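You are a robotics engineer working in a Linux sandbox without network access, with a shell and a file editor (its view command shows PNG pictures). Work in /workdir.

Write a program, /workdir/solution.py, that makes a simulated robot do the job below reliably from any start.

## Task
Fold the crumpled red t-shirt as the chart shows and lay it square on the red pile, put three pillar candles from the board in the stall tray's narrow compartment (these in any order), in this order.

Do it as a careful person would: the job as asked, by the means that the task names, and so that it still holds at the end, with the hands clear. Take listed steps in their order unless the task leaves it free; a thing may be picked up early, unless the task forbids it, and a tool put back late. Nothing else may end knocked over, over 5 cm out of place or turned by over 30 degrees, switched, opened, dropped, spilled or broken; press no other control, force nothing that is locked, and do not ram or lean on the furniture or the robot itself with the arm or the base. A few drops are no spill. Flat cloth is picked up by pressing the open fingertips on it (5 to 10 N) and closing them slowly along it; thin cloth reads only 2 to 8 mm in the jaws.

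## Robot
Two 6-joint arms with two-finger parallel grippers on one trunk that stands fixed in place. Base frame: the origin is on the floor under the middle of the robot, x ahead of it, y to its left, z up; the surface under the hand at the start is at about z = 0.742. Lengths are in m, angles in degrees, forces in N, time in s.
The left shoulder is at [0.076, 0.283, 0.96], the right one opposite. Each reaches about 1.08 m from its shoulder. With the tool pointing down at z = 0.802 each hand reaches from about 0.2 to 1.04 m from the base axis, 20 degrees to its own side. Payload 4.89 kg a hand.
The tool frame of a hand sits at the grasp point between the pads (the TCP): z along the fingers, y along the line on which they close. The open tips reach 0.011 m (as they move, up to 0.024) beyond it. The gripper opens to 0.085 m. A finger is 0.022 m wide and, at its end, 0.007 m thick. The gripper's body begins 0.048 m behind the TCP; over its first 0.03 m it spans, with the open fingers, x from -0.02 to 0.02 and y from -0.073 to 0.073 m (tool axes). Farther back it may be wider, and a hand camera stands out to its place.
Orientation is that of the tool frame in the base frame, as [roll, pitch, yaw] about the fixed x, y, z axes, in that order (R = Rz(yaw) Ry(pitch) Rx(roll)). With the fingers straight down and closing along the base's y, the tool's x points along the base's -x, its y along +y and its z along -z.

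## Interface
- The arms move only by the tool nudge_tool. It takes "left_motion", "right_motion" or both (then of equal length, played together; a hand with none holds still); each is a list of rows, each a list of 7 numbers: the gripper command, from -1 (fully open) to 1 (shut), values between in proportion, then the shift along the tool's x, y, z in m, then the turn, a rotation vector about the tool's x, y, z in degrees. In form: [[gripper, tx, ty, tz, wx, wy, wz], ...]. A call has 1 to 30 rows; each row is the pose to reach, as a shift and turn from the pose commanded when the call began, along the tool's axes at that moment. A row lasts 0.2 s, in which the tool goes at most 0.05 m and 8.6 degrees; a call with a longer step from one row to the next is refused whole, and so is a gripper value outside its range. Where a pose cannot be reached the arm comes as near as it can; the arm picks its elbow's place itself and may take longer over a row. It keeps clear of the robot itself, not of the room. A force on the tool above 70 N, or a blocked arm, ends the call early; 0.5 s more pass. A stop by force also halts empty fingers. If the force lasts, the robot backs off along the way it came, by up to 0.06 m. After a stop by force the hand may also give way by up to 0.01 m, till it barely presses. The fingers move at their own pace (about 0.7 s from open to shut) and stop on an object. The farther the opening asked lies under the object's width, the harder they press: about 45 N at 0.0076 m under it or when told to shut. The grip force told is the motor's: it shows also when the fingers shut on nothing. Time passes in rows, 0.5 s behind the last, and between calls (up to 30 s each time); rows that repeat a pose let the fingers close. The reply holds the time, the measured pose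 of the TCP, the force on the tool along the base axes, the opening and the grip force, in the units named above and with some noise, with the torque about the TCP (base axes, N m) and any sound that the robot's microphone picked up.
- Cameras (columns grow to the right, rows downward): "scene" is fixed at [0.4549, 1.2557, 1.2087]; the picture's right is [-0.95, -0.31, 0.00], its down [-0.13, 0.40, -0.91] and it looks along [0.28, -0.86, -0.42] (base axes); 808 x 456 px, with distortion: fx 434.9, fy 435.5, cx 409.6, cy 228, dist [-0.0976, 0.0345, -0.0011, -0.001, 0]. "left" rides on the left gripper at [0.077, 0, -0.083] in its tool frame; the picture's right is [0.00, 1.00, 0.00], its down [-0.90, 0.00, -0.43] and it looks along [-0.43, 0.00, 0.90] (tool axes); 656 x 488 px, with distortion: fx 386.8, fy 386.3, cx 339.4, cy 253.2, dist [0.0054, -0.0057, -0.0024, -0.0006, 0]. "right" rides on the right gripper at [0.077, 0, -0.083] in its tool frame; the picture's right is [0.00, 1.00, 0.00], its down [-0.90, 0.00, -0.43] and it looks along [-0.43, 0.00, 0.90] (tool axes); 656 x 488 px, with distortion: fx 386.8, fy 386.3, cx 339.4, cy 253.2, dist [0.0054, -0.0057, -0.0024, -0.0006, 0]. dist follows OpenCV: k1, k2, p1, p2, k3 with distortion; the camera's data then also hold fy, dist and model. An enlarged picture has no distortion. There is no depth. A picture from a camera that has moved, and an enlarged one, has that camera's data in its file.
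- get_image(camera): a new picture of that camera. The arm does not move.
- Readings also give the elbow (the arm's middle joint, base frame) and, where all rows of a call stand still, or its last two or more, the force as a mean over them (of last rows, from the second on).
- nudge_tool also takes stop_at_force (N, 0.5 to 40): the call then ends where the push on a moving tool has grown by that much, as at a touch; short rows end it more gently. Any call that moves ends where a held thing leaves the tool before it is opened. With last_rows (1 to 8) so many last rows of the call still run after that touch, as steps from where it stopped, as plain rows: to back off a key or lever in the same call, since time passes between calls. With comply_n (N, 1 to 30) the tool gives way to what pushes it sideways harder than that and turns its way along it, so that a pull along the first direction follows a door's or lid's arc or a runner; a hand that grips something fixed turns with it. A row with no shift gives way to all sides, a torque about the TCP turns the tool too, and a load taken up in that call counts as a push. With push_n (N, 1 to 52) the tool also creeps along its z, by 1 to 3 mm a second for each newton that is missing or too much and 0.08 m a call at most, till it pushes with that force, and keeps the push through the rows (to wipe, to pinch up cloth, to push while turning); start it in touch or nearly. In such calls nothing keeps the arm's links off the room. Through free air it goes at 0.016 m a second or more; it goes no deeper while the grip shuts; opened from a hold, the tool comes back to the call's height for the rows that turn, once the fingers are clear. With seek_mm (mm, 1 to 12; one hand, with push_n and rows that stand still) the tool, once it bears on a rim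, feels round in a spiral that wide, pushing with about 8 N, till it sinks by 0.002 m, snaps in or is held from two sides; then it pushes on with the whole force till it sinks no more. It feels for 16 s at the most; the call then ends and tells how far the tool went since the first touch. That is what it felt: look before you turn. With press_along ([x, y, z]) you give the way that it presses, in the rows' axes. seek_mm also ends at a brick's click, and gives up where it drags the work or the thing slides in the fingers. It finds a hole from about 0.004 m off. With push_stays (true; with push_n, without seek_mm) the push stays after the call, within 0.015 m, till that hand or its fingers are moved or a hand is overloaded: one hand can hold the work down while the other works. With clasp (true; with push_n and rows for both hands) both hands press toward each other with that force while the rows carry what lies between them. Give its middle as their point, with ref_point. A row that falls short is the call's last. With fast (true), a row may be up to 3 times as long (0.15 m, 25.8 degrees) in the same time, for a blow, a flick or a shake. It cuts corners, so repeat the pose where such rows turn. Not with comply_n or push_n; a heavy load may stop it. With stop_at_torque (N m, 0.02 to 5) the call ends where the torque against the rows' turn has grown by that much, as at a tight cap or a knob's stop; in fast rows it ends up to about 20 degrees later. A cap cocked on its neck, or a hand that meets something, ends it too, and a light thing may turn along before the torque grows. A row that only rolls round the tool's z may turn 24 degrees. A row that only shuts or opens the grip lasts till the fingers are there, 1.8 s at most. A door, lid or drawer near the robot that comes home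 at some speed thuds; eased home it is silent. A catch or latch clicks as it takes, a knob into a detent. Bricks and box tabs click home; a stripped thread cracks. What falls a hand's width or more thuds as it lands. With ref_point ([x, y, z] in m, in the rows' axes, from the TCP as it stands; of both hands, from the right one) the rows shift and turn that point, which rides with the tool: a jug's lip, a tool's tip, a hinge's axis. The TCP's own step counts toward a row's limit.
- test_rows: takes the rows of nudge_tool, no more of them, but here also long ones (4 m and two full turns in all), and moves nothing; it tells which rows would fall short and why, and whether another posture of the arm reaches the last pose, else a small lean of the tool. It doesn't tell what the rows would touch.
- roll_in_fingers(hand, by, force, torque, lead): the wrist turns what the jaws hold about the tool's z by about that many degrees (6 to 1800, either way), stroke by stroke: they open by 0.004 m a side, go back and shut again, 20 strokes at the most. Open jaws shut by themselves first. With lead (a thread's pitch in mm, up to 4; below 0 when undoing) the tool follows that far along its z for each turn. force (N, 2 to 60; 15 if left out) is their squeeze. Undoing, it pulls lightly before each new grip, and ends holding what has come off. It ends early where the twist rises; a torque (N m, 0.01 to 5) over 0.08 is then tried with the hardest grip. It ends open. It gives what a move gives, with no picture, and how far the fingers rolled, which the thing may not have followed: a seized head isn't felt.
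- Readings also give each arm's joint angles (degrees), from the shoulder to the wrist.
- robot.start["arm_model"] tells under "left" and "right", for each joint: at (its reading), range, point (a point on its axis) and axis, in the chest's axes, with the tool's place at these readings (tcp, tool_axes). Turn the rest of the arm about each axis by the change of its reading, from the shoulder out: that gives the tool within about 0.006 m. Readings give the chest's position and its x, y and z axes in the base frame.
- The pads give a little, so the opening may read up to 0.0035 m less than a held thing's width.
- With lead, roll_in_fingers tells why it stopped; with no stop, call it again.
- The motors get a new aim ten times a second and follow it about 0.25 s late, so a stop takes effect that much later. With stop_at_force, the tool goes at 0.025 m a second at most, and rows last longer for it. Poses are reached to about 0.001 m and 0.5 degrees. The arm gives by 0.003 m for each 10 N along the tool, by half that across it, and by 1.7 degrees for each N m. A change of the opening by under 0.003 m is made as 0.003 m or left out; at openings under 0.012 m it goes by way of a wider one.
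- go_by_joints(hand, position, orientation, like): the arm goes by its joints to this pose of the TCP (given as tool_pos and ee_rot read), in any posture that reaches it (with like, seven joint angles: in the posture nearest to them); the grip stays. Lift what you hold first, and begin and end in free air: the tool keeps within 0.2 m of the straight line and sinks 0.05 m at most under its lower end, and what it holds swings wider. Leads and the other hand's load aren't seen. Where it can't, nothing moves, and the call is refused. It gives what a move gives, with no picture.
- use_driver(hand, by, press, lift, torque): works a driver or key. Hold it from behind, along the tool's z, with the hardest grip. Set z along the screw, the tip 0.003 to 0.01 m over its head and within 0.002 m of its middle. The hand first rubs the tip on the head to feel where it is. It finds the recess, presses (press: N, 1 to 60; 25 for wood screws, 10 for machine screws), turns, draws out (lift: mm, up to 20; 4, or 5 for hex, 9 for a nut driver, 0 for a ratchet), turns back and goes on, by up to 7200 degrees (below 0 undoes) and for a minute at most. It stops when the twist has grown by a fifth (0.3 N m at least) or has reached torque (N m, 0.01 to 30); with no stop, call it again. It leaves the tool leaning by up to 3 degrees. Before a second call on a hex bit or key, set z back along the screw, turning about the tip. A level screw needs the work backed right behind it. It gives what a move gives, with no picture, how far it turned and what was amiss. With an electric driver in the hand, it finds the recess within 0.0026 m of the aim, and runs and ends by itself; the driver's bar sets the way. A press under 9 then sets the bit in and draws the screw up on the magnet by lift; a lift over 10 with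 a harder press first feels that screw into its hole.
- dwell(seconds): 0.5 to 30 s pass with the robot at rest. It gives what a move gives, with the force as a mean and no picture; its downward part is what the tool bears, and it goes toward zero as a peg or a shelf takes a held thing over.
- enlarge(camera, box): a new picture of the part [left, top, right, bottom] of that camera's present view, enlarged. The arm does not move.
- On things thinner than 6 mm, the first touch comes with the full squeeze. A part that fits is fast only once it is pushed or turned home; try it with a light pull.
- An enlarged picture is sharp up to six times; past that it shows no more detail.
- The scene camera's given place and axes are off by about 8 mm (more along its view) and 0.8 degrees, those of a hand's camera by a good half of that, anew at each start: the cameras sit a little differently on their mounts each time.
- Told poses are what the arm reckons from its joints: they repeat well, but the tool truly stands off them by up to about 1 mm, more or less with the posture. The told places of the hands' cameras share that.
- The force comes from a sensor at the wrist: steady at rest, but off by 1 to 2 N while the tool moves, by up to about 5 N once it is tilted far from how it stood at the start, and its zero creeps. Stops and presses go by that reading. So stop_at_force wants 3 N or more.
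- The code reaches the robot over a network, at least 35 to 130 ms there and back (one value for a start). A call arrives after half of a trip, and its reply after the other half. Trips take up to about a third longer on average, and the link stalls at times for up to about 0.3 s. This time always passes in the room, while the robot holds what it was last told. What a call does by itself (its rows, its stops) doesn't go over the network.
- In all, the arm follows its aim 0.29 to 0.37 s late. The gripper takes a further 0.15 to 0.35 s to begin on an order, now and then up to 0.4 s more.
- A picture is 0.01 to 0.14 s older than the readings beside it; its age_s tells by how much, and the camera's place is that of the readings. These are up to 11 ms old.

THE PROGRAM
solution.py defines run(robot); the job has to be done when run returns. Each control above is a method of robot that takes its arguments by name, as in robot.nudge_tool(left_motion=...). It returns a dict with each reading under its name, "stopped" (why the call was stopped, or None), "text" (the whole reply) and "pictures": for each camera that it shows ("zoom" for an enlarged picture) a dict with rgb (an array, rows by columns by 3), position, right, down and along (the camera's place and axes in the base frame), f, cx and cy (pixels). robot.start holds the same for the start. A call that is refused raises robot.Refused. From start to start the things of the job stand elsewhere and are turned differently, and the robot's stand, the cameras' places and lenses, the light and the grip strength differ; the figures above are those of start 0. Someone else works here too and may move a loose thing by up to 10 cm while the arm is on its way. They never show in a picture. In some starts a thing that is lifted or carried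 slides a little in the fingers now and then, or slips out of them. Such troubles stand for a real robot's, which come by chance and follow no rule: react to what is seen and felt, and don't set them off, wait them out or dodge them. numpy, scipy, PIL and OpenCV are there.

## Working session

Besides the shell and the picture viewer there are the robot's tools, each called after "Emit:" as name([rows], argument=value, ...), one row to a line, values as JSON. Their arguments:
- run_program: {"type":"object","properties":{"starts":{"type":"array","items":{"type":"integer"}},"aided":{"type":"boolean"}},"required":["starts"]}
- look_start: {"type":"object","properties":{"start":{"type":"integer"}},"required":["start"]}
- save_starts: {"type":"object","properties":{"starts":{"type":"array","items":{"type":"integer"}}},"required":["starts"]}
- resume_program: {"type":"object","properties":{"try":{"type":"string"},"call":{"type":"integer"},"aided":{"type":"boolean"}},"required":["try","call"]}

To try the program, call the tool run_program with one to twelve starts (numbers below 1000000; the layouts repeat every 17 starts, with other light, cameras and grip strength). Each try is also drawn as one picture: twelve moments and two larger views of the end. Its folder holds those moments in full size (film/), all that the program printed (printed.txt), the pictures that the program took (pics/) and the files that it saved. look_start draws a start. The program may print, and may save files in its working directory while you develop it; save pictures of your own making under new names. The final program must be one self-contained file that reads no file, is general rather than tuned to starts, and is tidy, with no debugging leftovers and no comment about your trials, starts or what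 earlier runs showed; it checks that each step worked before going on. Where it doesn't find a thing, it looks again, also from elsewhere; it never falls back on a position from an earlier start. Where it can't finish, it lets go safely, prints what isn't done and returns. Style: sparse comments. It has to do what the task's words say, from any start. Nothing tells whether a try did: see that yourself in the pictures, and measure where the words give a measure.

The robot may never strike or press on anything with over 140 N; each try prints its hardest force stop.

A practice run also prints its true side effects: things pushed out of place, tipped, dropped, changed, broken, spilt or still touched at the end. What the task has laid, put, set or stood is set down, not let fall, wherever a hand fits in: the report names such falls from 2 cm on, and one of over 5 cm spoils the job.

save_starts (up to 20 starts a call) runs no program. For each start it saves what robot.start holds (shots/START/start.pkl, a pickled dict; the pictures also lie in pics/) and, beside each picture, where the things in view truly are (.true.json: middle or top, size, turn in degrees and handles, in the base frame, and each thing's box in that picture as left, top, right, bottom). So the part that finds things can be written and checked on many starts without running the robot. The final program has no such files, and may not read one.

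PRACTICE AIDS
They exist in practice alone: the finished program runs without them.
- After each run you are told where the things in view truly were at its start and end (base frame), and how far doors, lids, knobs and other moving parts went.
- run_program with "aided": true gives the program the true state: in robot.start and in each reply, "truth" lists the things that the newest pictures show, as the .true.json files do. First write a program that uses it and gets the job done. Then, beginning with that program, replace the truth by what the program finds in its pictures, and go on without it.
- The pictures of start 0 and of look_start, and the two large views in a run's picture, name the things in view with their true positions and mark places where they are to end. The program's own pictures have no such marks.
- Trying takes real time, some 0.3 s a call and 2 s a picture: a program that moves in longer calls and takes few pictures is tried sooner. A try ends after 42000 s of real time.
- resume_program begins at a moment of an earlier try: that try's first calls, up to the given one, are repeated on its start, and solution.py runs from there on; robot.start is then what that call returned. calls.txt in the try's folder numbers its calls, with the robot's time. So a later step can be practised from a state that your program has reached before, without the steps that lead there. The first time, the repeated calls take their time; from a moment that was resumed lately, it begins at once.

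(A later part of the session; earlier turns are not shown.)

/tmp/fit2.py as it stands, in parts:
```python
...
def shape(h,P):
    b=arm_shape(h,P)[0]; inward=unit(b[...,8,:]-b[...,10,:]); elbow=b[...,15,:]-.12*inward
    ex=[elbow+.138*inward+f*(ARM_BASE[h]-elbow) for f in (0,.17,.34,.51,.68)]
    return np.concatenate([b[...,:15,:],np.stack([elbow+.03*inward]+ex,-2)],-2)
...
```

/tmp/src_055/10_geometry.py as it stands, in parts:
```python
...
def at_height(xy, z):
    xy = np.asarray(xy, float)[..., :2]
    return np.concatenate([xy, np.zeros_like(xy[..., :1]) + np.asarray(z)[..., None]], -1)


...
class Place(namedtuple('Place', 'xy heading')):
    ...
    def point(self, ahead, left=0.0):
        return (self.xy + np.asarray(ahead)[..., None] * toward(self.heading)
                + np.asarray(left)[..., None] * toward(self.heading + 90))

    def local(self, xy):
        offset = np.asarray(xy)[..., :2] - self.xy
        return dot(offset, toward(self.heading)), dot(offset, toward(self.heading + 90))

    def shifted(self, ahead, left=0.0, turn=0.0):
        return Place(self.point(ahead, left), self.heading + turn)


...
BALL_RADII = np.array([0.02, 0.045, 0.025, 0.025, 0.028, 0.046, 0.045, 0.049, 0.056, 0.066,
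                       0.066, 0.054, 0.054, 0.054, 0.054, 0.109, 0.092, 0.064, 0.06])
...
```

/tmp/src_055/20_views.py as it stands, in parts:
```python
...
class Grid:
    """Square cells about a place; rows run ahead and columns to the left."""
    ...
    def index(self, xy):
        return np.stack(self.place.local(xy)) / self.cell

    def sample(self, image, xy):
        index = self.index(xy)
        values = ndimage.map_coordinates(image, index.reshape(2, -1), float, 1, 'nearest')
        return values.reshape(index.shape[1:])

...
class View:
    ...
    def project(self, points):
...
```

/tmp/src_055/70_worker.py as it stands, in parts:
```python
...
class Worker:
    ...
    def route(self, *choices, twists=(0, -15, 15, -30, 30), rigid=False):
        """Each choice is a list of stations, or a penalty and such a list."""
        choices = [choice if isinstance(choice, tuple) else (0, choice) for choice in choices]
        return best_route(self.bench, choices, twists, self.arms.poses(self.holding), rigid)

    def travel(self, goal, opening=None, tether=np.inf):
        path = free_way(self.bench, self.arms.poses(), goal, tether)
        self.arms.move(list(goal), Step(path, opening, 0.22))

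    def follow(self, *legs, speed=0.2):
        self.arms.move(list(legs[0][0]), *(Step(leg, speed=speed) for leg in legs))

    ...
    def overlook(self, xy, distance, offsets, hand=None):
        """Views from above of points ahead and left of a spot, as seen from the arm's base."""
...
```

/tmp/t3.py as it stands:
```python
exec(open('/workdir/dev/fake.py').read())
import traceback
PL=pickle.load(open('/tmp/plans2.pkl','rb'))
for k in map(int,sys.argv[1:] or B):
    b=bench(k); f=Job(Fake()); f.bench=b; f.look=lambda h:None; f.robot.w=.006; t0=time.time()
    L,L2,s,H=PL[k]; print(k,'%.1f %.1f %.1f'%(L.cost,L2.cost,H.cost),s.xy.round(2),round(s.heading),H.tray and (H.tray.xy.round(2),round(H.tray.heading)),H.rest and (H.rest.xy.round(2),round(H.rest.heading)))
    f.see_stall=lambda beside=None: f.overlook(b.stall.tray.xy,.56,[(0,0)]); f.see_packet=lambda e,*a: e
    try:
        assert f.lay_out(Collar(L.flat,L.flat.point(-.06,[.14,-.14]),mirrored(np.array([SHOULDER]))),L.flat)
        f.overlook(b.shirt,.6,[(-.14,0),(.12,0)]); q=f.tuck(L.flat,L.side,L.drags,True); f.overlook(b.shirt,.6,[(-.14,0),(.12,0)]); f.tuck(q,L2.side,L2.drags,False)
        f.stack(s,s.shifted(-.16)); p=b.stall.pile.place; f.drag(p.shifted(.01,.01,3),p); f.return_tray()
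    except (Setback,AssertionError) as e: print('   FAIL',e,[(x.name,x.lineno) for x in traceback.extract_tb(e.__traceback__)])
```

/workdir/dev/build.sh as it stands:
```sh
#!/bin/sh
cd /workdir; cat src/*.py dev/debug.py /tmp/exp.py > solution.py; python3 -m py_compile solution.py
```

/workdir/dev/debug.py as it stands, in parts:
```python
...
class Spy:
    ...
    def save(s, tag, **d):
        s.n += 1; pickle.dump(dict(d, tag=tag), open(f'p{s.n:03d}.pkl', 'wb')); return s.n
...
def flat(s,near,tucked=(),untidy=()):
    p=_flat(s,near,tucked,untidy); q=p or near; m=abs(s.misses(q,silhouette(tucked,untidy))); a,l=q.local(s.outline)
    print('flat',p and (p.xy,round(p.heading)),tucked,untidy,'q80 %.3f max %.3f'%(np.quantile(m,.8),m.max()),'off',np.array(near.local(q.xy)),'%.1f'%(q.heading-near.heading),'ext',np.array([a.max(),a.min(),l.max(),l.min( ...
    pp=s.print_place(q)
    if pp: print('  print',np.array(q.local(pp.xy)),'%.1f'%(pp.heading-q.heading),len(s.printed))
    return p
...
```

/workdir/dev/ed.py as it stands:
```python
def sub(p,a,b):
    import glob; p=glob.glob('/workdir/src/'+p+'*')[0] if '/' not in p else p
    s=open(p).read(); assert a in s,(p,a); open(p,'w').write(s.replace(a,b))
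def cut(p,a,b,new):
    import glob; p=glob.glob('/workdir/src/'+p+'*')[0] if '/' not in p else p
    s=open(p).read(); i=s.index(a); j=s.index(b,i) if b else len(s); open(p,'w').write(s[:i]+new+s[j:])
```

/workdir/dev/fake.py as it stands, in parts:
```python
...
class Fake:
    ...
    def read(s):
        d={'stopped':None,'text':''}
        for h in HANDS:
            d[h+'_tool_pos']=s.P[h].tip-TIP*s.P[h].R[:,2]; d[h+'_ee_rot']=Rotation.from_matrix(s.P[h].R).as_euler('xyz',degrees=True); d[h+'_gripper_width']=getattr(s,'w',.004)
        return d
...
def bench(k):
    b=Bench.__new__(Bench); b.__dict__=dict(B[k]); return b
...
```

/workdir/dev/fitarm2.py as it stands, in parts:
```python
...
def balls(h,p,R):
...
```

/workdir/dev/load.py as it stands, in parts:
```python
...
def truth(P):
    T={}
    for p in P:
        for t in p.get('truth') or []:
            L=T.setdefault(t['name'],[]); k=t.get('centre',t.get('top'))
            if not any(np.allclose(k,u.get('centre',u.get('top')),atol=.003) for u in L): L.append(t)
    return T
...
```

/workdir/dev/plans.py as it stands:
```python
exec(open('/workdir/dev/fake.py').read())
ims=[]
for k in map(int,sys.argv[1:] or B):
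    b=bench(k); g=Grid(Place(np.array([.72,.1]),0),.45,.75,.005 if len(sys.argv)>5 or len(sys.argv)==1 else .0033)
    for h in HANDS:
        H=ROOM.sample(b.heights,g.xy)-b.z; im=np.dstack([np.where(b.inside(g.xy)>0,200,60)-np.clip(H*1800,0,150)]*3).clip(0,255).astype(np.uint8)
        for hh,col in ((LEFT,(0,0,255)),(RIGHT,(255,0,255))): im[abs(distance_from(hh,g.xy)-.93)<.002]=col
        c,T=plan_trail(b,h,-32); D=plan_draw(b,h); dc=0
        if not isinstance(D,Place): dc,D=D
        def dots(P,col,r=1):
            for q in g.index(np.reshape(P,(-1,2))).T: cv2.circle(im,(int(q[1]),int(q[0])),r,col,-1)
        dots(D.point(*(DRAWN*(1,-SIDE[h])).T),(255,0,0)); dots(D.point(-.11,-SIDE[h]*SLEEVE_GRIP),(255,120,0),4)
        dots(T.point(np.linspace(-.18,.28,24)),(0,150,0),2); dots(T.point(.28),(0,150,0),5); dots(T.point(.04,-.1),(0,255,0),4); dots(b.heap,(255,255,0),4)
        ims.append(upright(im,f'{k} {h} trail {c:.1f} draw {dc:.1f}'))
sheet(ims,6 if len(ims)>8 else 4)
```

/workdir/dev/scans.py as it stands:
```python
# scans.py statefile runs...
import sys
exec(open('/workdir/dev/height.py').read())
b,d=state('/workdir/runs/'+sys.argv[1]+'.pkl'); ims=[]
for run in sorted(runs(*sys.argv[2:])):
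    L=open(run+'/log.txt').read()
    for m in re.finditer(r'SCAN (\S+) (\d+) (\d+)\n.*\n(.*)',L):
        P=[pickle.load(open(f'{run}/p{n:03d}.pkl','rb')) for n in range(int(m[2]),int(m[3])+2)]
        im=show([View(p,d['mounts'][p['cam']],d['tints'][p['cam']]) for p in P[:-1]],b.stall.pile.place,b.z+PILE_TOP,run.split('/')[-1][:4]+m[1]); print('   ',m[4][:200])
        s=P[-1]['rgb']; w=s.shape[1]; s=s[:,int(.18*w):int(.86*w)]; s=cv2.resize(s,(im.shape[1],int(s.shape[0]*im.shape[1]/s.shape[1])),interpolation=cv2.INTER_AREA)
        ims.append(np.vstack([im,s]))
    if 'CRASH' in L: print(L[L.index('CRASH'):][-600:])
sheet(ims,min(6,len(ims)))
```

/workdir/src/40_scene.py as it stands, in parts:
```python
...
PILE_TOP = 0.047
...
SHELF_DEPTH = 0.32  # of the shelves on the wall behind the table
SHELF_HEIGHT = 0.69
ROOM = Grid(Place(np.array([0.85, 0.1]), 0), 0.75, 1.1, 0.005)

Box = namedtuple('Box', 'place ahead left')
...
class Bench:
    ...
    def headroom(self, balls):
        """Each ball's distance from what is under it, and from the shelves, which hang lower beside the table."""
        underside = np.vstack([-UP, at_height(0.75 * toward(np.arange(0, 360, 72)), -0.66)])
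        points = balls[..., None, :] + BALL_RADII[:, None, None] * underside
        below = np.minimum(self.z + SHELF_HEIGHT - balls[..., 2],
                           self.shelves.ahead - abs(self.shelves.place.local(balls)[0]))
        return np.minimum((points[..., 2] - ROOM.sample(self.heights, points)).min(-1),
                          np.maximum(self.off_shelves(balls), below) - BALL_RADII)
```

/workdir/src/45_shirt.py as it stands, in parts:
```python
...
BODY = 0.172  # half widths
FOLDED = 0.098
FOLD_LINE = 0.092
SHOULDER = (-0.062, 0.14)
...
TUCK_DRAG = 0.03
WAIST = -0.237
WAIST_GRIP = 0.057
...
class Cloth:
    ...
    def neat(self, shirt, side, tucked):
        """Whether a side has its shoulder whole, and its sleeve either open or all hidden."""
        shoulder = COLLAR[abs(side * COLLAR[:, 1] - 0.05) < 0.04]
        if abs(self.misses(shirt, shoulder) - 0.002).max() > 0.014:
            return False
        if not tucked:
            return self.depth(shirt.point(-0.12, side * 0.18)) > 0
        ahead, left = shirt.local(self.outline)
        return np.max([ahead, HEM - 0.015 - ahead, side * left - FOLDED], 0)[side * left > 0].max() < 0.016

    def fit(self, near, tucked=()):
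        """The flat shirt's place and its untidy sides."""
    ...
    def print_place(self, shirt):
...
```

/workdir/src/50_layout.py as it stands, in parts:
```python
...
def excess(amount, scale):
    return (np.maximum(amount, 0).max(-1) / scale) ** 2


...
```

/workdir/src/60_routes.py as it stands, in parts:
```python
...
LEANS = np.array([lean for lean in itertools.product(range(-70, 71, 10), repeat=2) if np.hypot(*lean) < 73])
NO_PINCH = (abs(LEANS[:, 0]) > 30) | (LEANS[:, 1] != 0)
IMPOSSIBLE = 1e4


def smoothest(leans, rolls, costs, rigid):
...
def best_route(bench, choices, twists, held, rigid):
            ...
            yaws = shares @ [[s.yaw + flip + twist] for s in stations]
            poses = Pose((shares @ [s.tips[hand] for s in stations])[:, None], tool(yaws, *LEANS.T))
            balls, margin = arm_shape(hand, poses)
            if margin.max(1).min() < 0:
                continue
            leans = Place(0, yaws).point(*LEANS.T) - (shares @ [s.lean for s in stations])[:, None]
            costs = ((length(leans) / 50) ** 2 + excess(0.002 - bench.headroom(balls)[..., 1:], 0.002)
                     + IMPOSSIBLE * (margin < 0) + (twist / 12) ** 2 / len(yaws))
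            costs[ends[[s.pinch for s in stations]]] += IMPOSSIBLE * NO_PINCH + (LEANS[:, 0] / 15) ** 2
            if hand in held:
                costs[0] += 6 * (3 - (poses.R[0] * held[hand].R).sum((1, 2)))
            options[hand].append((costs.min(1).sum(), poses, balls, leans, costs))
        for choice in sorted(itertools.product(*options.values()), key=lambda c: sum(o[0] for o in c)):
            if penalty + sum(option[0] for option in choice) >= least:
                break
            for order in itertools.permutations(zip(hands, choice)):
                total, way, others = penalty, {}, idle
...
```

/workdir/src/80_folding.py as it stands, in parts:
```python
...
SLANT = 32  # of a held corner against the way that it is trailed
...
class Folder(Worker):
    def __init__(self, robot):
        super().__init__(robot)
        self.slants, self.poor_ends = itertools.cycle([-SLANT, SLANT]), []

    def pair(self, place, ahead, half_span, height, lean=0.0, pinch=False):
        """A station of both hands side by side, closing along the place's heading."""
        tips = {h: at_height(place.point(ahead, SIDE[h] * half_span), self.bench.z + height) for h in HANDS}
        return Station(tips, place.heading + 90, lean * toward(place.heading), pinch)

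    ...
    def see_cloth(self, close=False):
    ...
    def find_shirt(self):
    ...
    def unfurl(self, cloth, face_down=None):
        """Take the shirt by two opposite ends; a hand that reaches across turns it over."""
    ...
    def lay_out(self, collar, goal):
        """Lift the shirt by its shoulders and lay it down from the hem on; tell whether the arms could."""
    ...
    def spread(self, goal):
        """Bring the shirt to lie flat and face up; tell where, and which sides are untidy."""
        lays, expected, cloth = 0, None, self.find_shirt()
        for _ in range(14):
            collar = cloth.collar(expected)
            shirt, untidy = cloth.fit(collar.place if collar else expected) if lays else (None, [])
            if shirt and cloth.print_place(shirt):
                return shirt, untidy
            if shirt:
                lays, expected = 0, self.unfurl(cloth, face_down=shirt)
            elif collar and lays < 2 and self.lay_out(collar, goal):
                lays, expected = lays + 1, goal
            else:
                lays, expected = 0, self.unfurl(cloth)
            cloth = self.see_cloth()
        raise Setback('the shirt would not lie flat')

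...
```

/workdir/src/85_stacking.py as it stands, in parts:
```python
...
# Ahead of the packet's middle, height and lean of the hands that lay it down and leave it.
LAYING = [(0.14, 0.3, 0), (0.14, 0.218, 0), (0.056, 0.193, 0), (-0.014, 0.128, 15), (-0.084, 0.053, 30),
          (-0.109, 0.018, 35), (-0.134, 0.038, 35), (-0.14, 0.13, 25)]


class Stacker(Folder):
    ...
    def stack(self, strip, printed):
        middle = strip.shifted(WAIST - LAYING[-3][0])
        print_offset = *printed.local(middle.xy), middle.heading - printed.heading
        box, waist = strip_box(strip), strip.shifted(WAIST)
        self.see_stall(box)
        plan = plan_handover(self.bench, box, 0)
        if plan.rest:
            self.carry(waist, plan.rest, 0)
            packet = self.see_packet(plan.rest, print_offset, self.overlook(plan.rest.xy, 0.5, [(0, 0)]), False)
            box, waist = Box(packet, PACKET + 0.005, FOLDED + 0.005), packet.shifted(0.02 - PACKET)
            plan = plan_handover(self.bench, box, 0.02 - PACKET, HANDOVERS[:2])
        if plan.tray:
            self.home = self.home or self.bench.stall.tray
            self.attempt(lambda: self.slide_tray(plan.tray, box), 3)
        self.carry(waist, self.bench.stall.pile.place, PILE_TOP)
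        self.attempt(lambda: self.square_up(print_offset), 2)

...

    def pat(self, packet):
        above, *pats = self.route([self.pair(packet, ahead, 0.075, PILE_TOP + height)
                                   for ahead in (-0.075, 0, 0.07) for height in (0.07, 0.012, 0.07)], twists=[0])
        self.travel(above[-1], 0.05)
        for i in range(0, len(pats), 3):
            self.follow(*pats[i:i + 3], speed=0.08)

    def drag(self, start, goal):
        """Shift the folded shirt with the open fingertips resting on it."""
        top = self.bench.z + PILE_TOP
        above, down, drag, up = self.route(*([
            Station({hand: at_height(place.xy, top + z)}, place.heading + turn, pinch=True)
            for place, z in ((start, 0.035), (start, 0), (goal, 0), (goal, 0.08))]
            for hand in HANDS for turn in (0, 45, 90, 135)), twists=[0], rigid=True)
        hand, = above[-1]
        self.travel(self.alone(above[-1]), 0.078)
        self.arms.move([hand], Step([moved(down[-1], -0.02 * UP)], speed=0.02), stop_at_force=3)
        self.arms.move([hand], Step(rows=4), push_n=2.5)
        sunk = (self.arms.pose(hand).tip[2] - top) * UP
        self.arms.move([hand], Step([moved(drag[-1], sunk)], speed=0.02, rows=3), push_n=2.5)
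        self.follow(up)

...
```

```bash
cd /workdir && python3 dev/scans.py 062_start154/state110 065; cp /tmp/a.png /tmp/b.png; python3 dev/height.py 059 062_start154; python3 -c "
import cv2,numpy as np
a,b=cv2.imread('/tmp/b.png'),cv2.imread('/tmp/a.png'); a=a[:b.shape[0],:281]
cv2.imwrite('/tmp/a.png',cv2.resize(np.hstack([a,b[:,:281*3]]),None,fx=1.5,fy=1.5))"; python3 - <<'E'
import pickle,glob,json
p=pickle.load(open('/workdir/runs/065_start154/p001.pkl','rb'))
for t in p['truth']:
    if 'shirt' in t['name']: print(json.dumps(t))
E
```

```text
065_laid 4 views; ahead -131 118 sides [(101, -99), (108, -107), (117, -111), (121, -111), (117, -113)] height 50/95/99 [26. 46. 58.]
    M laid [(-128, 82), (-123, -89), (111, -102), (98, 120), (104, 113), (111, -102), (19, 25), (31, -43)] z [4, 17, 5, 13] high 37 mid 11
065_side 4 views; ahead -115 144 sides [(74, -105), (116, -111), (140, -114), (140, -130), (140, -139)] height 50/95/99 [24. 52. 56.]
    M side [(-36, -26), (89, -143), (156, 155), (-26, 149), (88, 134), (98, -136), (133, 50), (100, 36)] z [-25, 4, -32, 6] high 53 mid 9
065_top 4 views; ahead -114 144 sides [(74, -105), (116, -112), (140, -114), (140, -132), (140, -139)] height 50/95/99 [22. 46. 52.]
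    M top [(-36, -26), (89, -143), (159, 155), (-35, 143), (89, 134), (98, -136), (133, 50), (100, 35)] z [-26, 4, -33, 5] high 49 mid 7
059_start137 2 views; ahead -128 119 sides [(97, -103), (101, -103), (113, -112), (118, -116), (115, -116)] height 50/95/99 [22. 46. 68.]
059_start141 3 views; ahead -130 119 sides [(89, -106), (95, -114), (104, -116), (111, -113), (114, -108)] height 50/95/99 [26. 42. 64.]
062_start154 2 views; ahead -126 119 sides [(94, -99), (105, -97), (110, -105), (118, -105), (120, -103)] height 50/95/99 [24. 42. 64.]
{"name": "red t-shirt", "centre": [0.59, 0.277, 0.801], "corners": [[0.477, 0.356, 0.804], [0.486, 0.185, 0.808], [0.721, 0.178, 0.806], [0.702, 0.399, 0.788]], "top_z": 0.827, "own_corners": [[0.709, 0.392, 0.793], [0.721, 0.178, 0.806], [0.626, 0.303, 0.794], [0.639, 0.235, 0.802]], "lies_open": 0.29, "neck": [0.703, 0.279, 0.798]}
{"name": "folded red t-shirt", "centre": [0.608, 0.278, 0.779], "size": [0.215, 0.244, 0.021], "yaw": -87.0, "tilt": 0, "foot_top_z": [0.768, 0.789]}
{"name": "folded red t-shirt", "centre": [0.615, 0.281, 0.758], "size": [0.215, 0.244, 0.021], "yaw": -89.0, "tilt": 0, "foot_top_z": [0.746, 0.77]}
```

View /tmp/a.png

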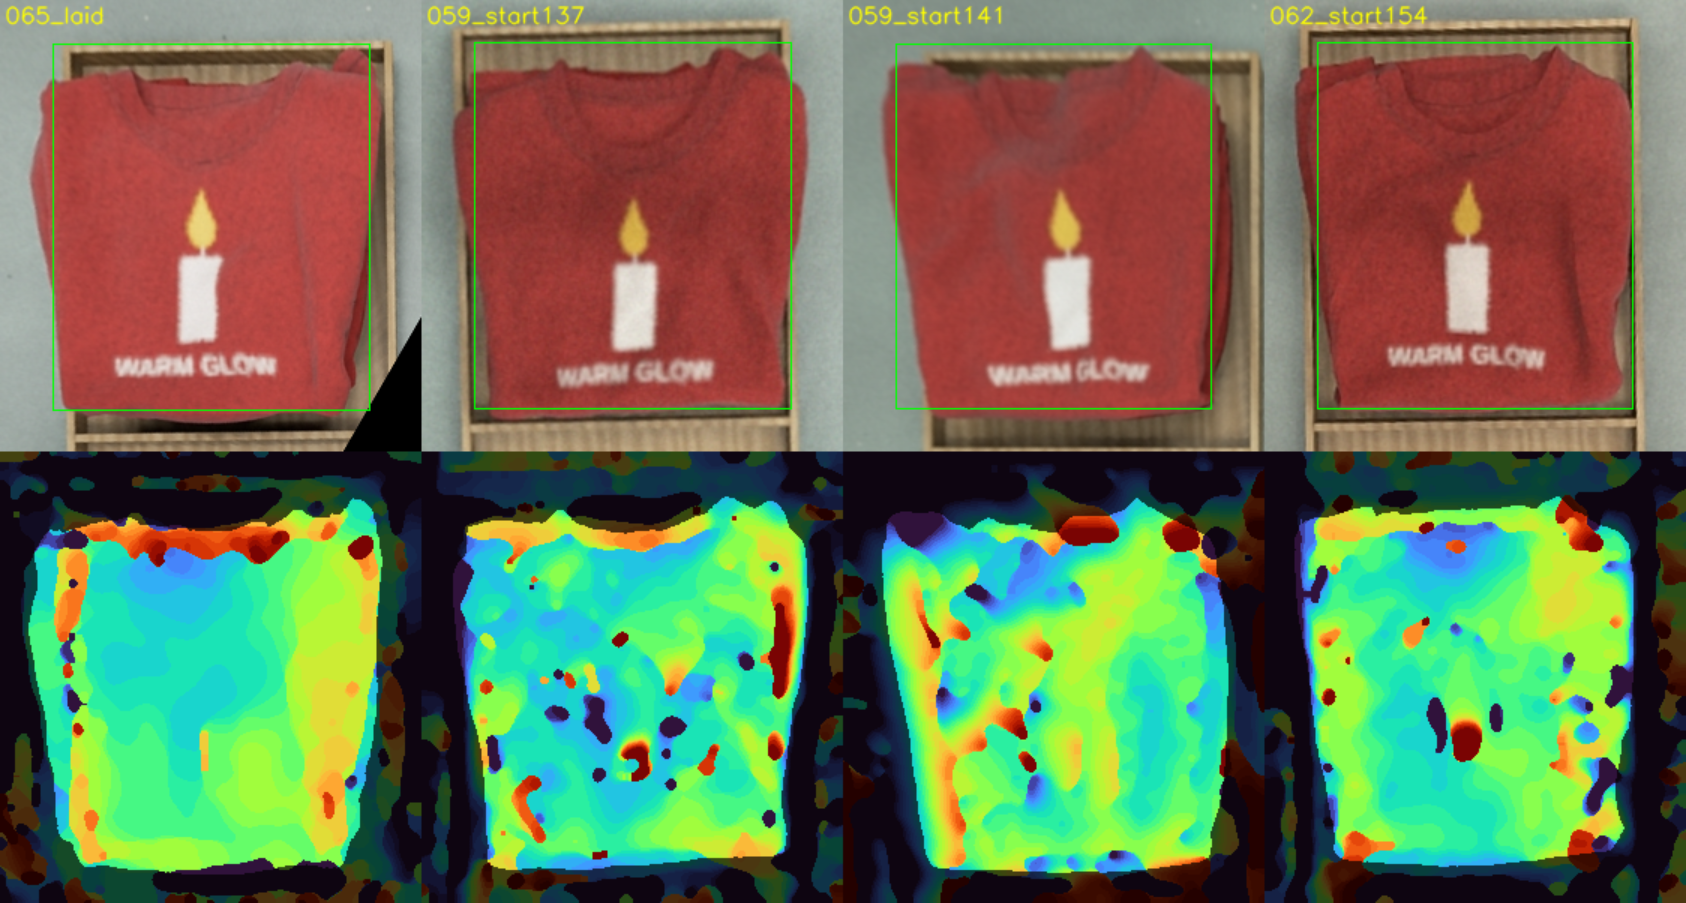

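```bash
cd /workdir && grep -h "^M " runs/06[01]_start137/log.txt; ASP=1 python3 dev/sheet.py 061 5 380
```

```text
M strip [(-363, 103), (-369, -98), (95, -95), (90, 106), (-366, 49), (-370, -26), (0, 19), (11, -39)] z [-46, -47, -46, -37] high -22 mid -40
M lay0 [(111, 98), (105, -92), (204, -104), (192, 89), (127, 51), (147, -58), (129, 3), (160, -19)] z [68, 54, 156, 147] high 317 mid 197
M lay1 [(112, 98), (105, -99), (202, -101), (193, 90), (125, 52), (142, -65), (127, 3), (158, -18)] z [-8, -27, 75, 65] high 235 mid 116
M lay2 [(47, 96), (42, -96), (140, -105), (126, 97), (128, 53), (138, -69), (62, 1), (92, -20)] z [0, -16, 49, 43] high 210 mid 94
M lay3 [(-18, 94), (-25, -96), (127, -110), (123, 101), (126, 57), (139, -70), (42, 3), (73, -18)] z [1, -4, 5, 14] high 146 mid 49
M lay4 [(-98, -94), (127, -101), (122, 99), (-88, 92), (123, 59), (133, -72), (35, 3), (60, -18)] z [4, 2, 5, 15] high 71 mid 18
M laid [(-122, 92), (-126, -98), (114, -107), (106, 111), (111, 59), (125, -71), (21, 5), (44, -18)] z [8, 8, 5, 16] high 38 mid 11
M pat0 [(-123, 92), (-126, -99), (114, -107), (106, 111), (111, 59), (125, -71), (21, 5), (44, -18)] z [8, 8, 5, 16] high 39 mid 11
M pat1 [(-123, 92), (-126, -99), (114, -107), (106, 111), (111, 59), (125, -71), (21, 5), (44, -18)] z [8, 9, 5, 16] high 39 mid 10
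M pat2 [(-123, 92), (-126, -99), (114, -106), (106, 111), (111, 59), (125, -69), (21, 5), (44, -18)] z [8, 4, 5, 15] high 30 mid 10
M laid [(-123, 93), (-126, -96), (116, -104), (106, 106), (109, 55), (126, -65), (22, 5), (42, -22)] z [15, 12, 5, 18] high 37 mid 11
M side [(-122, 95), (-123, -99), (116, -100), (107, 88), (109, 48), (126, -55), (21, 5), (41, -21)] z [14, 7, 5, 16] high 36 mid 11
M pat0 [(-122, 95), (-123, -99), (117, -102), (107, 91), (109, 50), (126, -55), (20, 5), (41, -21)] z [14, 9, 5, 16] high 30 mid 10
M pat1 [(-122, 95), (-123, -99), (117, -102), (107, 91), (109, 50), (126, -55), (20, 5), (42, -21)] z [11, 5, 5, 16] high 30 mid 10
```

View /tmp/a.png

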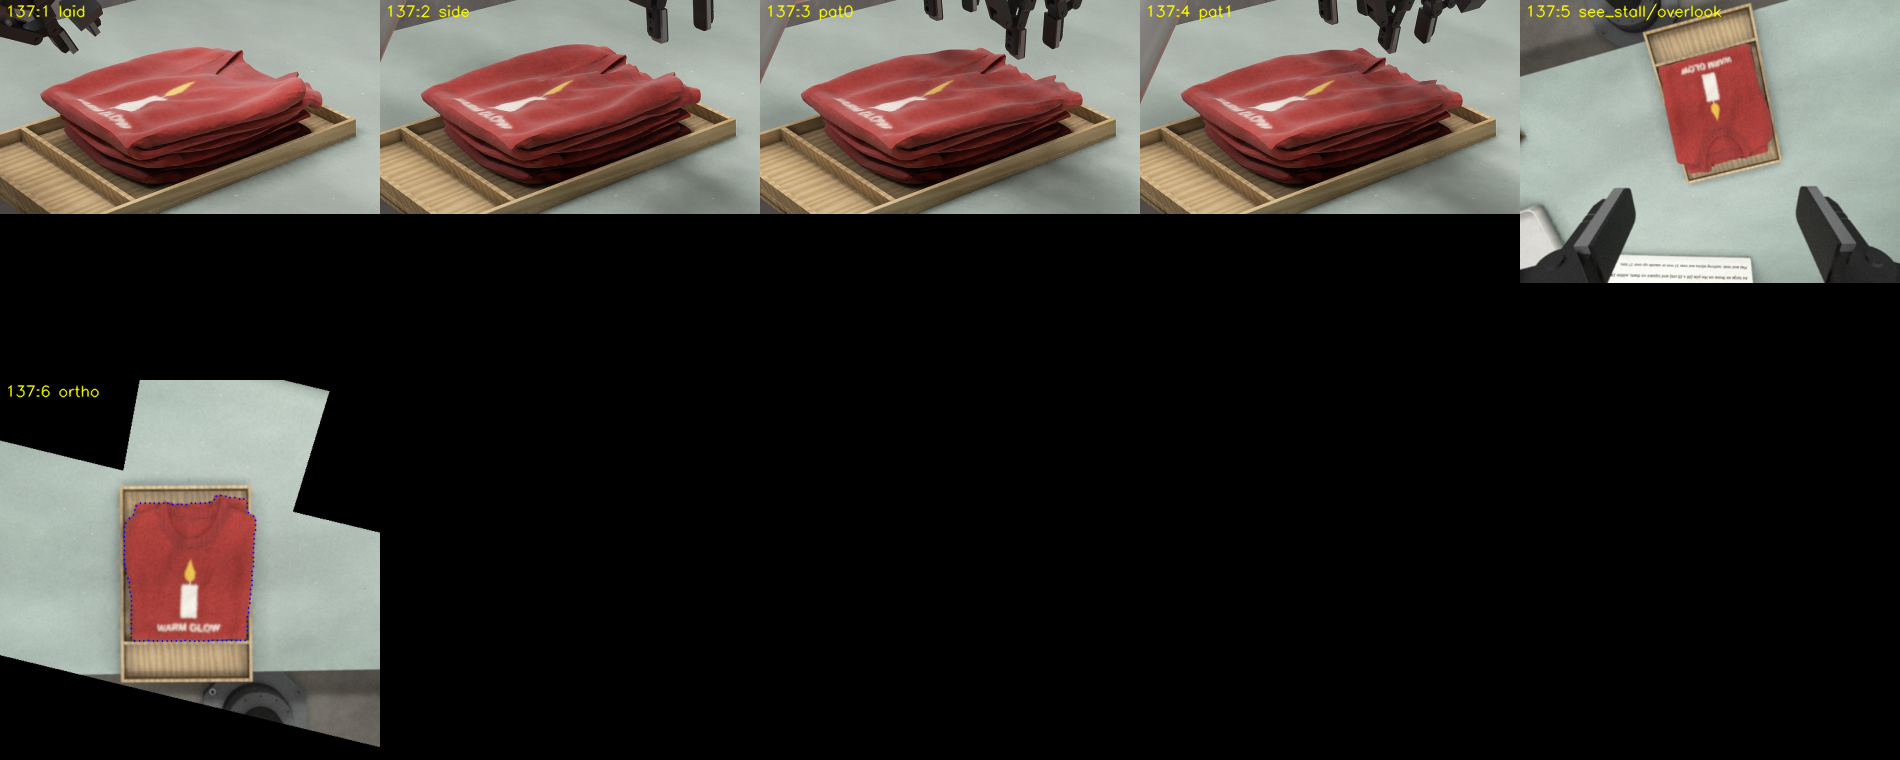

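```bash
cd /workdir && python3 dev/plans.py 0 8 5 14; cat /tmp/t1.py
```

```text
exec(open('/workdir/dev/fake.py').read())
class C:
    def __init__(s,xy,h): s.outline=np.array([xy]); s.h=h; s.middle=xy
    def corners(s): return toward(np.array([s.h])),np.array([.5])
for k in map(int,sys.argv[1:] or B):
    b=bench(k)
    for h in HANDS:
        D=plan_draw(b,h);c,T=plan_trail(b,h,-32); d=distance_from(h,b.shirt)
        print(k,h,'heap %.2f'%d,'cost %.1f'%c,T.xy.round(2),round(T.heading),'draw',D.xy.round(2),round(D.heading),end=' ')
        f=Folder(Fake()); f.bench=b; f.look=lambda h:None; t0=time.time()
        try:
            xy=b.shirt-.06*toward(outward(h,b.shirt)) if d<1.08 else D.point(-.3)
            f.trail(*f.corner(C(xy,k*47.),{h:0}),T,-32); o=OTHER[h]; print('%.1fs'%(time.time()-t0))
            f.overlook(T.xy,.42,[(-.03,0)],o)
            a,dn=f.route([Station({o:at_height(T.xy,b.z+z)},T.heading,pinch=True) for z in(.06,.012)]); f.pinch(a,dn,.04,True)
            f.draw(h,D)
        except Setback as e:
            import traceback; print('   FAIL',e,[(x.name,x.lineno) for x in traceback.extract_tb(e.__traceback__)])
        b.shirt=B[k]['shirt']
```

View /tmp/a.png

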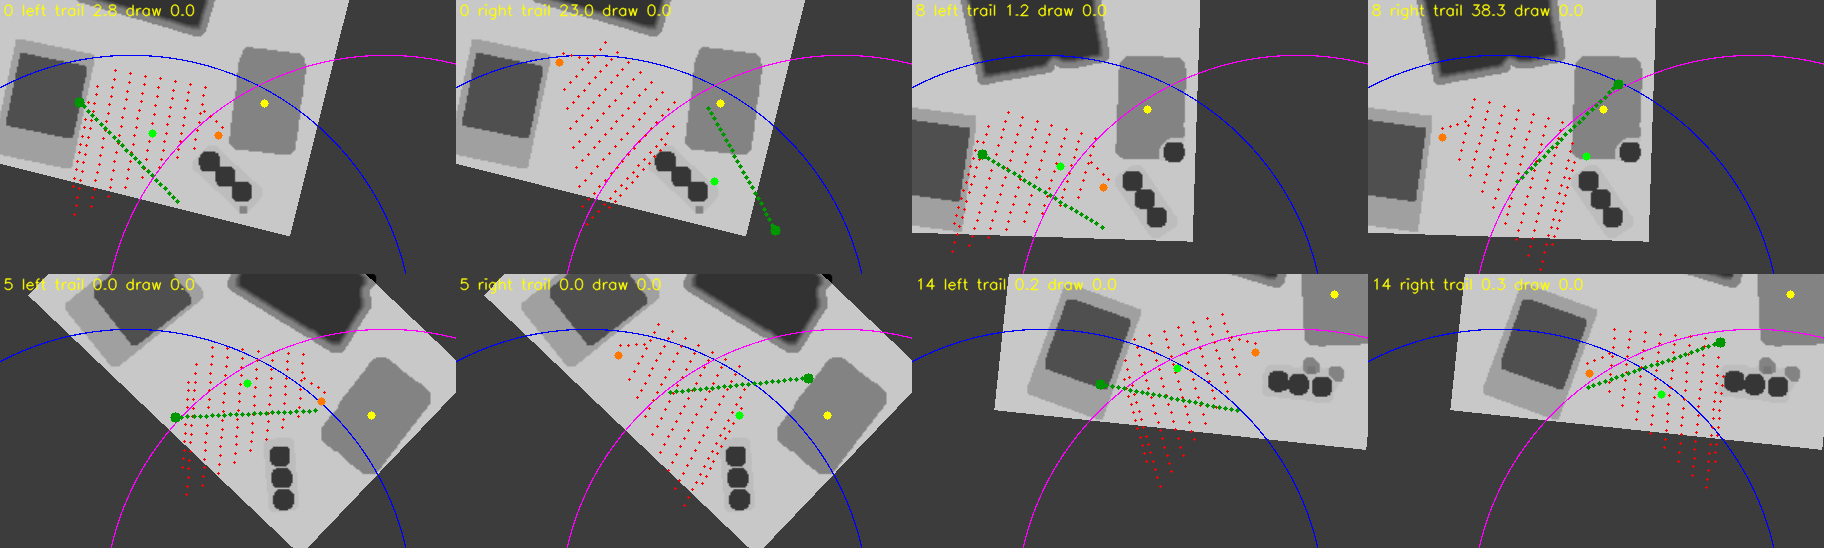

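```bash
cd /workdir && grep -h "NOTE" runs/*/log.txt | sed -E "s/\[.*//" | sort | uniq -c | sort -rn | head -30; grep -ih "slip\|left the\|thud" runs/*/log.txt | sed -E 's/l: p=.*w=[0-9.]+//; s/r: p=.*w=[0-9.]+//' | cut -c1-220 | head -30; ls runs/062_start154; cat runs/062_start154/*.txt | grep -iv "^pic\|^  \[\|^[0-9]" | tail -5
```

```text
     10 NOTE end None 
      4 NOTE the fingers missed their hold
      3 NOTE the arms found no free way 
      3 NOTE a pose was not reached 
      2 NOTE the stall tray was not found 
      2 NOTE no more candles were found 
      2 NOTE a pose was out of reach
      1 NOTE the folded shirt is not neat 
      1 NOTE the cloth would not be pinched 
      1 NOTE the cloth is not in the fingers 
      1 NOTE the candle is not where it was
      1 NOTE the candle did not touch down
      1 NOTE the arms found no way 
      1 NOTE stopped in row 5 (right hand): the held thing left the tool; the commanded pose is now the measured one
      1 NOTE stopped in row 1 (left hand): the held thing left the tool; the commanded pose is now the measured one 
      1 NOTE end the fingers missed their hold 
      1 NOTE end the candle is not where it was 
      1 NOTE a side did not fold neatly 
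[move] t=53.8 real=58 stop=stopped in row 10 (left hand): the held thing left the tool; the commanded pose is now the measured one  g=25.4 ['stopped in row 10 (left hand): the held thing left the tool; the commanded pose
  [stock_candles/move_candle/follow] t=52.3 real=66  stopped in row 5 (right hand): the held thing left the tool; the commanded pose is now the measured one
NOTE stopped in row 5 (right hand): the held thing left the tool; the commanded pose is now the measured one
  [main/lay_out/follow] t=159.2 real=174  stopped in row 10 (left hand): the held thing left the tool; the commanded pose is now the measured one
<run_path>.Setback: stopped in row 10 (left hand): the held thing left the tool; the commanded pose is now the measured one
  [unfurl/take_far_end/pinch] t=98.2 real=743  stopped in row 1 (left hand): the held thing left the tool; the commanded pose is now the measured one
NOTE stopped in row 1 (left hand): the held thing left the tool; the commanded pose is now the measured one ['place_shirt', 'fold_sides', 'spread', 'traced', 'unfurl', 'take_far_end', 'pinch', 'move'] t=98.2
  [fold_sides/spread/lay_out] t=140.0 real=1153  stopped in row 10 (left hand): the held thing left the tool; the commanded pose is now the measured one
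  [see_stall/overlook/travel] t=552.2 real=3420  heard: thud
calls.txt
film
film.png
log.txt
p001.pkl
p002.pkl
p003.pkl
p004.pkl
p005.pkl
p006.pkl
p007.pkl
p008.pkl
p009.pkl
p010.pkl
p011.pkl
p012.pkl
p013.pkl
p014.pkl
p015.pkl
p016.pkl
p017.pkl
p018.pkl
p019.pkl
p020.pkl
p021.pkl
p022.pkl
p023.pkl
p024.pkl
p025.pkl
p026.pkl
p027.pkl
p028.pkl
p029.pkl
p030.pkl
p031.pkl
p032.pkl
p033.pkl
p034.pkl
p035.pkl
p036.pkl
p037.pkl
p038.pkl
p039.pkl
p040.pkl
p041.pkl
p042.pkl
p043.pkl
p044.pkl
p045.pkl
p046.pkl
p047.pkl
p048.pkl
p049.pkl
p050.pkl
p051.pkl
p052.pkl
p053.pkl
p054.pkl
p055.pkl
p056.pkl
p057.pkl
p058.pkl
pics
printed.txt
solution.py
state101.pkl
state110.pkl
state119.pkl
state125.pkl
state132.pkl
state141.pkl
state21.pkl
state35.pkl
state43.pkl
state55.pkl
state66.pkl
state77.pkl
state88.pkl
state99.pkl
STEP stock_candles call 141 t=377.4
  route l: yaw -68 leans [0, 0, 0, 0, 0, 0, 0]
  route l: yaw -248 leans [0, 0, 0, 0, 0, 0, 0]
  route r: yaw 0 leans [0, 0, 0, 0, 0, 0, 0]
The shirt lies folded on the pile and three candles stand in the narrow compartment.
```

```bash
cd /workdir && grep -l "stock_candles/move_candle/follow.*left the tool" runs/*/log.txt; grep -l "heard: thud" runs/*/log.txt; f=$(grep -l "stock_candles/move_candle/follow.*left the tool" runs/*/log.txt); grep -B5 -A12 "left the tool" $f | cut -c1-220 | head -40; grep -c "move_candle/grasp" runs/*/log.txt | grep -v ":0"
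```

```text
runs/048_start104/log.txt
runs/059_start141/log.txt
  route r: yaw 68 leans [30, 30, 30, 30, 30, 30, 30]
  [stock_candles/move_candle/travel] t=47.2 real=61 l: p=[0.3703, 0.4802, 1.1743] F=[-0.1, 0.2, 0.0] w=0.0853 r: p=[0.7002, -0.4104, 0.9114] F=[0.5, 0.2, -3.9] w=0.0853
pic 13 right main/stock_candles/move_candle []
  [move_candle/grasp/follow] t=49.2 real=63 r: p=[0.6997, -0.4075, 0.8106] F=[0.6, -0.1, -4.0] w=0.0853
  [stock_candles/move_candle/grasp] t=50.7 real=64 r: p=[0.6997, -0.4074, 0.8107] F=[0.59, 0.01, -3.61] w=0.0471
  [stock_candles/move_candle/follow] t=52.3 real=66 r: p=[0.703, -0.3582, 0.9061] F=[0.1, 0.5, -3.2] w=0.0415 stopped in row 5 (right hand): the held thing left the tool; the commanded pose is now the measured one
NOTE stopped in row 5 (right hand): the held thing left the tool; the commanded pose is now the measured one
  [main/let_go] t=57.8 real=69 r: p=[0.7033, -0.358, 0.7864] F=[0.6, -0.2, -3.4] w=0.0415
  [main/let_go/release] t=59.7 real=70 r: p=[0.703, -0.358, 0.8868] F=[0.8, 0.1, -3.8] w=0.0623
  [see_stall/overlook/travel] t=62.9 real=72 l: p=[0.7929, 0.2285, 1.2015] F=[-0.4, 0.2, 0.5] w=0.0853 r: p=[0.37, -0.4789, 1.1741] F=[0.2, 1.1, 0.5] w=0.0853
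pic 14 left main/stock_candles/see_stall/overlook []
  [see_candles/overlook/travel] t=64.3 real=74 l: p=[0.7513, 0.2324, 1.1519] F=[0.3, -0.1, 0.2] w=0.0853 r: p=[0.37, -0.48, 1.1743] F=[0.4, 1.1, 0.5] w=0.0853
pic 15 left main/stock_candles/see_candles/overlook []
  [see_candles/overlook/travel] t=67.6 real=76 l: p=[0.3699, 0.479, 1.1758] F=[0.0, -0.4, -0.3] w=0.0853 r: p=[0.7258, -0.4826, 1.1463] F=[-0.2, 0.9, 0.1] w=0.0853
pic 16 right main/stock_candles/loose_candle/see_candles/overlook []
  route r: yaw 68 leans [30, 30, 30, 30, 30, 30, 30]
  [stock_candles/move_candle/travel] t=73.0 real=83 l: p=[0.3702, 0.4803, 1.174] F=[-0.1, 0.1, 0.3] w=0.0853 r: p=[0.6986, -0.4112, 0.9119] F=[0.4, -0.1, -3.7] w=0.0853
pic 17 right main/stock_candles/move_candle []
  [move_candle/grasp/follow] t=75.1 real=84 r: p=[0.6996, -0.4074, 0.8102] F=[0.5, -0.2, -3.7] w=0.0853
runs/046_start39/log.txt:4
runs/046_start48/log.txt:6
runs/047_start39/log.txt:6
runs/047_start48/log.txt:7
runs/048_start102/log.txt:6
runs/048_start104/log.txt:6
runs/048_start109/log.txt:6
runs/048_start110/log.txt:4
runs/048_start111/log.txt:6
runs/048_start114/log.txt:6
runs/048_start116/log.txt:4
runs/048_start118/log.txt:6
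runs/055_start123/log.txt:6
runs/059_start137/log.txt:6
runs/059_start141/log.txt:6
runs/062_start154/log.txt:6
```

```bash
cd /workdir && cp -r src src_bak_065 && python3 - <<'E'
exec(open('/workdir/dev/ed.py').read())
sub('40',"""SHELF_HEIGHT = 0.69
""","""SHELF_HEIGHT = 0.69
LOW_SHELF_DEPTH = 0.25
""")
cut('40',"        below = np.minimum(self.z + SHELF_HEIGHT",None,"""        along, out = map(abs, self.shelves.place.local(balls))
        shelves = np.minimum(np.maximum(out - SHELF_DEPTH, self.z + SHELF_HEIGHT - balls[..., 2]),
                             np.maximum(out - LOW_SHELF_DEPTH, self.shelves.ahead - along))
        return np.minimum((points[..., 2] - ROOM.sample(self.heights, points)).min(-1), shelves - BALL_RADII)
""")
sub('45',"FOLDED = 0.098\nFOLD_LINE = 0.092","FOLDED = 0.096\nFOLD_LINE = 0.087")
sub('45',"WAIST = -0.237","WAIST = -0.235")
sub('45',"[side * left > 0].max() < 0.016","[side * left > 0].max() < 0.018")
sub('60',"(abs(LEANS[:, 0]) > 30)","(abs(LEANS[:, 0]) > 50)")
sub('60',"IMPOSSIBLE * NO_PINCH + (LEANS[:, 0] / 15) ** 2","PINCH_COSTS")
sub('60',"""NO_PINCH = (abs(LEANS[:, 0]) > 50) | (LEANS[:, 1] != 0)
IMPOSSIBLE = 1e4
""","""IMPOSSIBLE = 1e4
PINCH_COSTS = (LEANS[:, 0] / 15) ** 2 + excess(abs(LEANS[:, :1]) - 30, 2) + IMPOSSIBLE * (LEANS[:, 1] != 0)
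""")
sub('80',"self.slants, self.poor_ends = itertools.cycle([-SLANT, SLANT]), []","self.slants, self.poor_ends, self.lays = itertools.cycle([-SLANT, SLANT]), [], 0")
cut('80',"        lays, expected, cloth = 0, None","            cloth = self.see_cloth()\n        raise","""        expected, cloth = None, self.find_shirt()
        for _ in range(14):
            collar = cloth.collar(expected)
            shirt, untidy = cloth.fit(collar.place if collar else goal) if expected is goal else (None, [])
            if shirt and cloth.print_place(shirt):
                return shirt, untidy
            self.lays += 1
            if collar and not shirt and self.lays < 4 and self.lay_out(collar, goal):
                expected = goal
            else:
                self.lays = 0
                expected = self.unfurl(cloth, face_down=shirt)
""")
sub('85',"""LAYING = [(0.14, 0.3, 0), (0.14, 0.218, 0), (0.056, 0.193, 0), (-0.014, 0.128, 15), (-0.084, 0.053, 30),
          (-0.109, 0.018, 35), (-0.134, 0.038, 35), (-0.14, 0.13, 25)]
""","""LAYING = [(0.143, 0.3, 0), (0.143, 0.22, 0), (0.06, 0.195, 0), (-0.01, 0.13, 15), (-0.08, 0.054, 30),
          (-0.105, 0.018, 35), (-0.13, 0.038, 35), (-0.136, 0.13, 25)]
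# Ahead, to either side and height of the hands that pat its sides in and then its top flat.
PATS = [(0.055, 0.14, 0.07), (0.055, 0.14, 0.002), (0.055, 0.1, 0.004), (0.055, 0.135, 0.004), (0.055, 0.135, 0.06)]
PATS += [(ahead, 0.068, height) for ahead in (0.07, 0, -0.08) for height in (0.06, 0.011, 0.06)]
""")
sub('85',"strip.shifted(WAIST - LAYING[-3][0])","strip.shifted(WAIST / 2)")
cut('85',"    def pat(","    def drag(","""    def pat(self, packet):
        above, *pats = self.route([self.pair(packet, ahead, half, PILE_TOP + z) for ahead, half, z in PATS], twists=[0])
        self.travel(above[-1], 0.05)
        self.follow(*pats, speed=0.06)

""")
E
cat >> dev/debug.py <<'E'
def top_view(s, tag):
    pile = s.bench.stall.pile.place
    v = s.overlook(pile.xy, .5, [(0, 0)])[0]; g = Grid(pile, .16, .15, .001)
    im = cv2.remap(v.rgb, v.project(at_height(g.xy, s.bench.z + PILE_TOP + .013)).astype(np.float32), None, cv2.INTER_CUBIC)
    q = g.index(pile.point(np.array([-.122, .122]), np.array([-.105, .105]))).astype(int); cv2.rectangle(im, (q[1, 0], q[0, 0]), (q[1, 1], q[0, 1]), (0, 255, 0), 1)
    SPY.save('top ' + tag, rgb=im[::-1, ::-1].copy()); t = SPY.truth.get('red t-shirt')
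    if t: print('packet', tag, [(round(1000*a),round(1000*b)) for k in ('corners','own_corners') for a,b in zip(*pile.local(np.array(t[k])))], 'high %d' % (1000 * (t['top_z'] - s.bench.z - PILE_TOP)))
_pat = Stacker.pat
def pat(s, *a, **k):
    top_view(s, 'laid'); _pat(s, *a, **k); top_view(s, 'patted')
Stacker.pat = pat
E
python3 /tmp/t3.py 2>&1 | cut -c1-250
```

```text
0 33.6 22.4 21.4 [0.97 0.31] -4 (array([0.67, 0.5 ]), -33) (array([0.87, 0.22]), -30)
   SLACK -0.014 [(array([0.91, 0.38, 0.74]), array([ 6.07,  0.74,  0.05,  0.  ,  0.  , 10.21]), np.float64(0.06567019853703804)), (array([0.53, 0.4 , 0.75]), array([ 59.26,   0.79,  -0.  ,  14.49, -26.56,  59.96]), np.float64(0.016551070168349002))] 
   SLACK -0.014 [(array([0.91, 0.38, 0.74]), array([ 6.07,  0.74,  0.05,  0.  ,  0.  , 10.21]), np.float64(0.06567019853703804)), (array([0.53, 0.4 , 0.75]), array([ 59.26,   0.79,  -0.  ,  14.49, -26.56,  59.96]), np.float64(0.016551070168349002))] 
   SLACK -0.014 [(array([0.91, 0.38, 0.74]), array([ 6.07,  0.74,  0.05,  0.  ,  0.  , 10.21]), np.float64(0.06567019853703804)), (array([0.53, 0.4 , 0.75]), array([ 59.26,   0.79,  -0.  ,  14.49, -26.56,  59.96]), np.float64(0.016551070168349002))] 
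   SLACK -0.054 [(array([0.91, 0.35, 0.77]), array([4.12, 0.74, 0.08, 0.  , 0.  , 8.26]), np.float64(0.06263894356243982)), (array([0.53, 0.37, 0.78]), array([ 54.69,   0.72,   0.01,  24.31, -12.59,  56.11]), np.float64(0.0872796161556817))] follow t
1 3.1 3.1 3.1 [0.88 0.05] 1 None None
2 6.2 4.4 3.8 [ 1.02 -0.22] -8 (array([0.78, 0.1 ]), -13) None
3 2.3 1.7 1.5 [0.87 0.1 ] 10 None None
4 3.4 3.4 3.4 [ 0.87 -0.01] -17 (array([0.64, 0.36]), -23) None
5 7.5 5.8 5.4 [ 0.9  -0.12] -47 (array([0.86, 0.28]), -47) None
6 4.2 3.7 3.7 [ 0.87 -0.12] -32 (array([0.79, 0.28]), -41) None
7 3.6 3.1 3.1 [ 0.84 -0.  ] 1 (array([0.54, 0.28]), 6) None
8 20.1 18.0 17.5 [0.86 0.34] -5 (array([0.56, 0.54]), -20) (array([0.57, 0.28]), -20)
9 3.7 2.0 1.8 [ 0.98 -0.27] -14 None None
10 4.8 4.0 3.9 [ 0.9  -0.15] -35 (array([0.82, 0.27]), -47) None
11 3.4 3.3 3.3 [ 0.85 -0.03] -17 (array([0.62, 0.32]), -17) None
12 1.5 1.2 1.0 [ 0.83 -0.03] -7 None None
13 3.5 3.5 3.5 [0.87 0.06] 4 (array([0.55, 0.32]), 7) None
14 17.5 11.2 5.1 [ 1.07 -0.17] -6 (array([0.83, 0.14]), -14) None
15 5.0 2.3 1.7 [ 1.02 -0.2 ] -11 None None
16 3.6 3.5 3.4 [0.82 0.04] 6 (array([0.55, 0.29]), 11) None
```

```bash
cd /workdir && cp /tmp/batch.py /tmp/exp.py && cat /tmp/exp.py && dev/build.sh
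```

```text
def main(robot): LIMIT[0]=2; COUNT.update(unfurl=3,tuck=5,stack=1); _run(robot)
```

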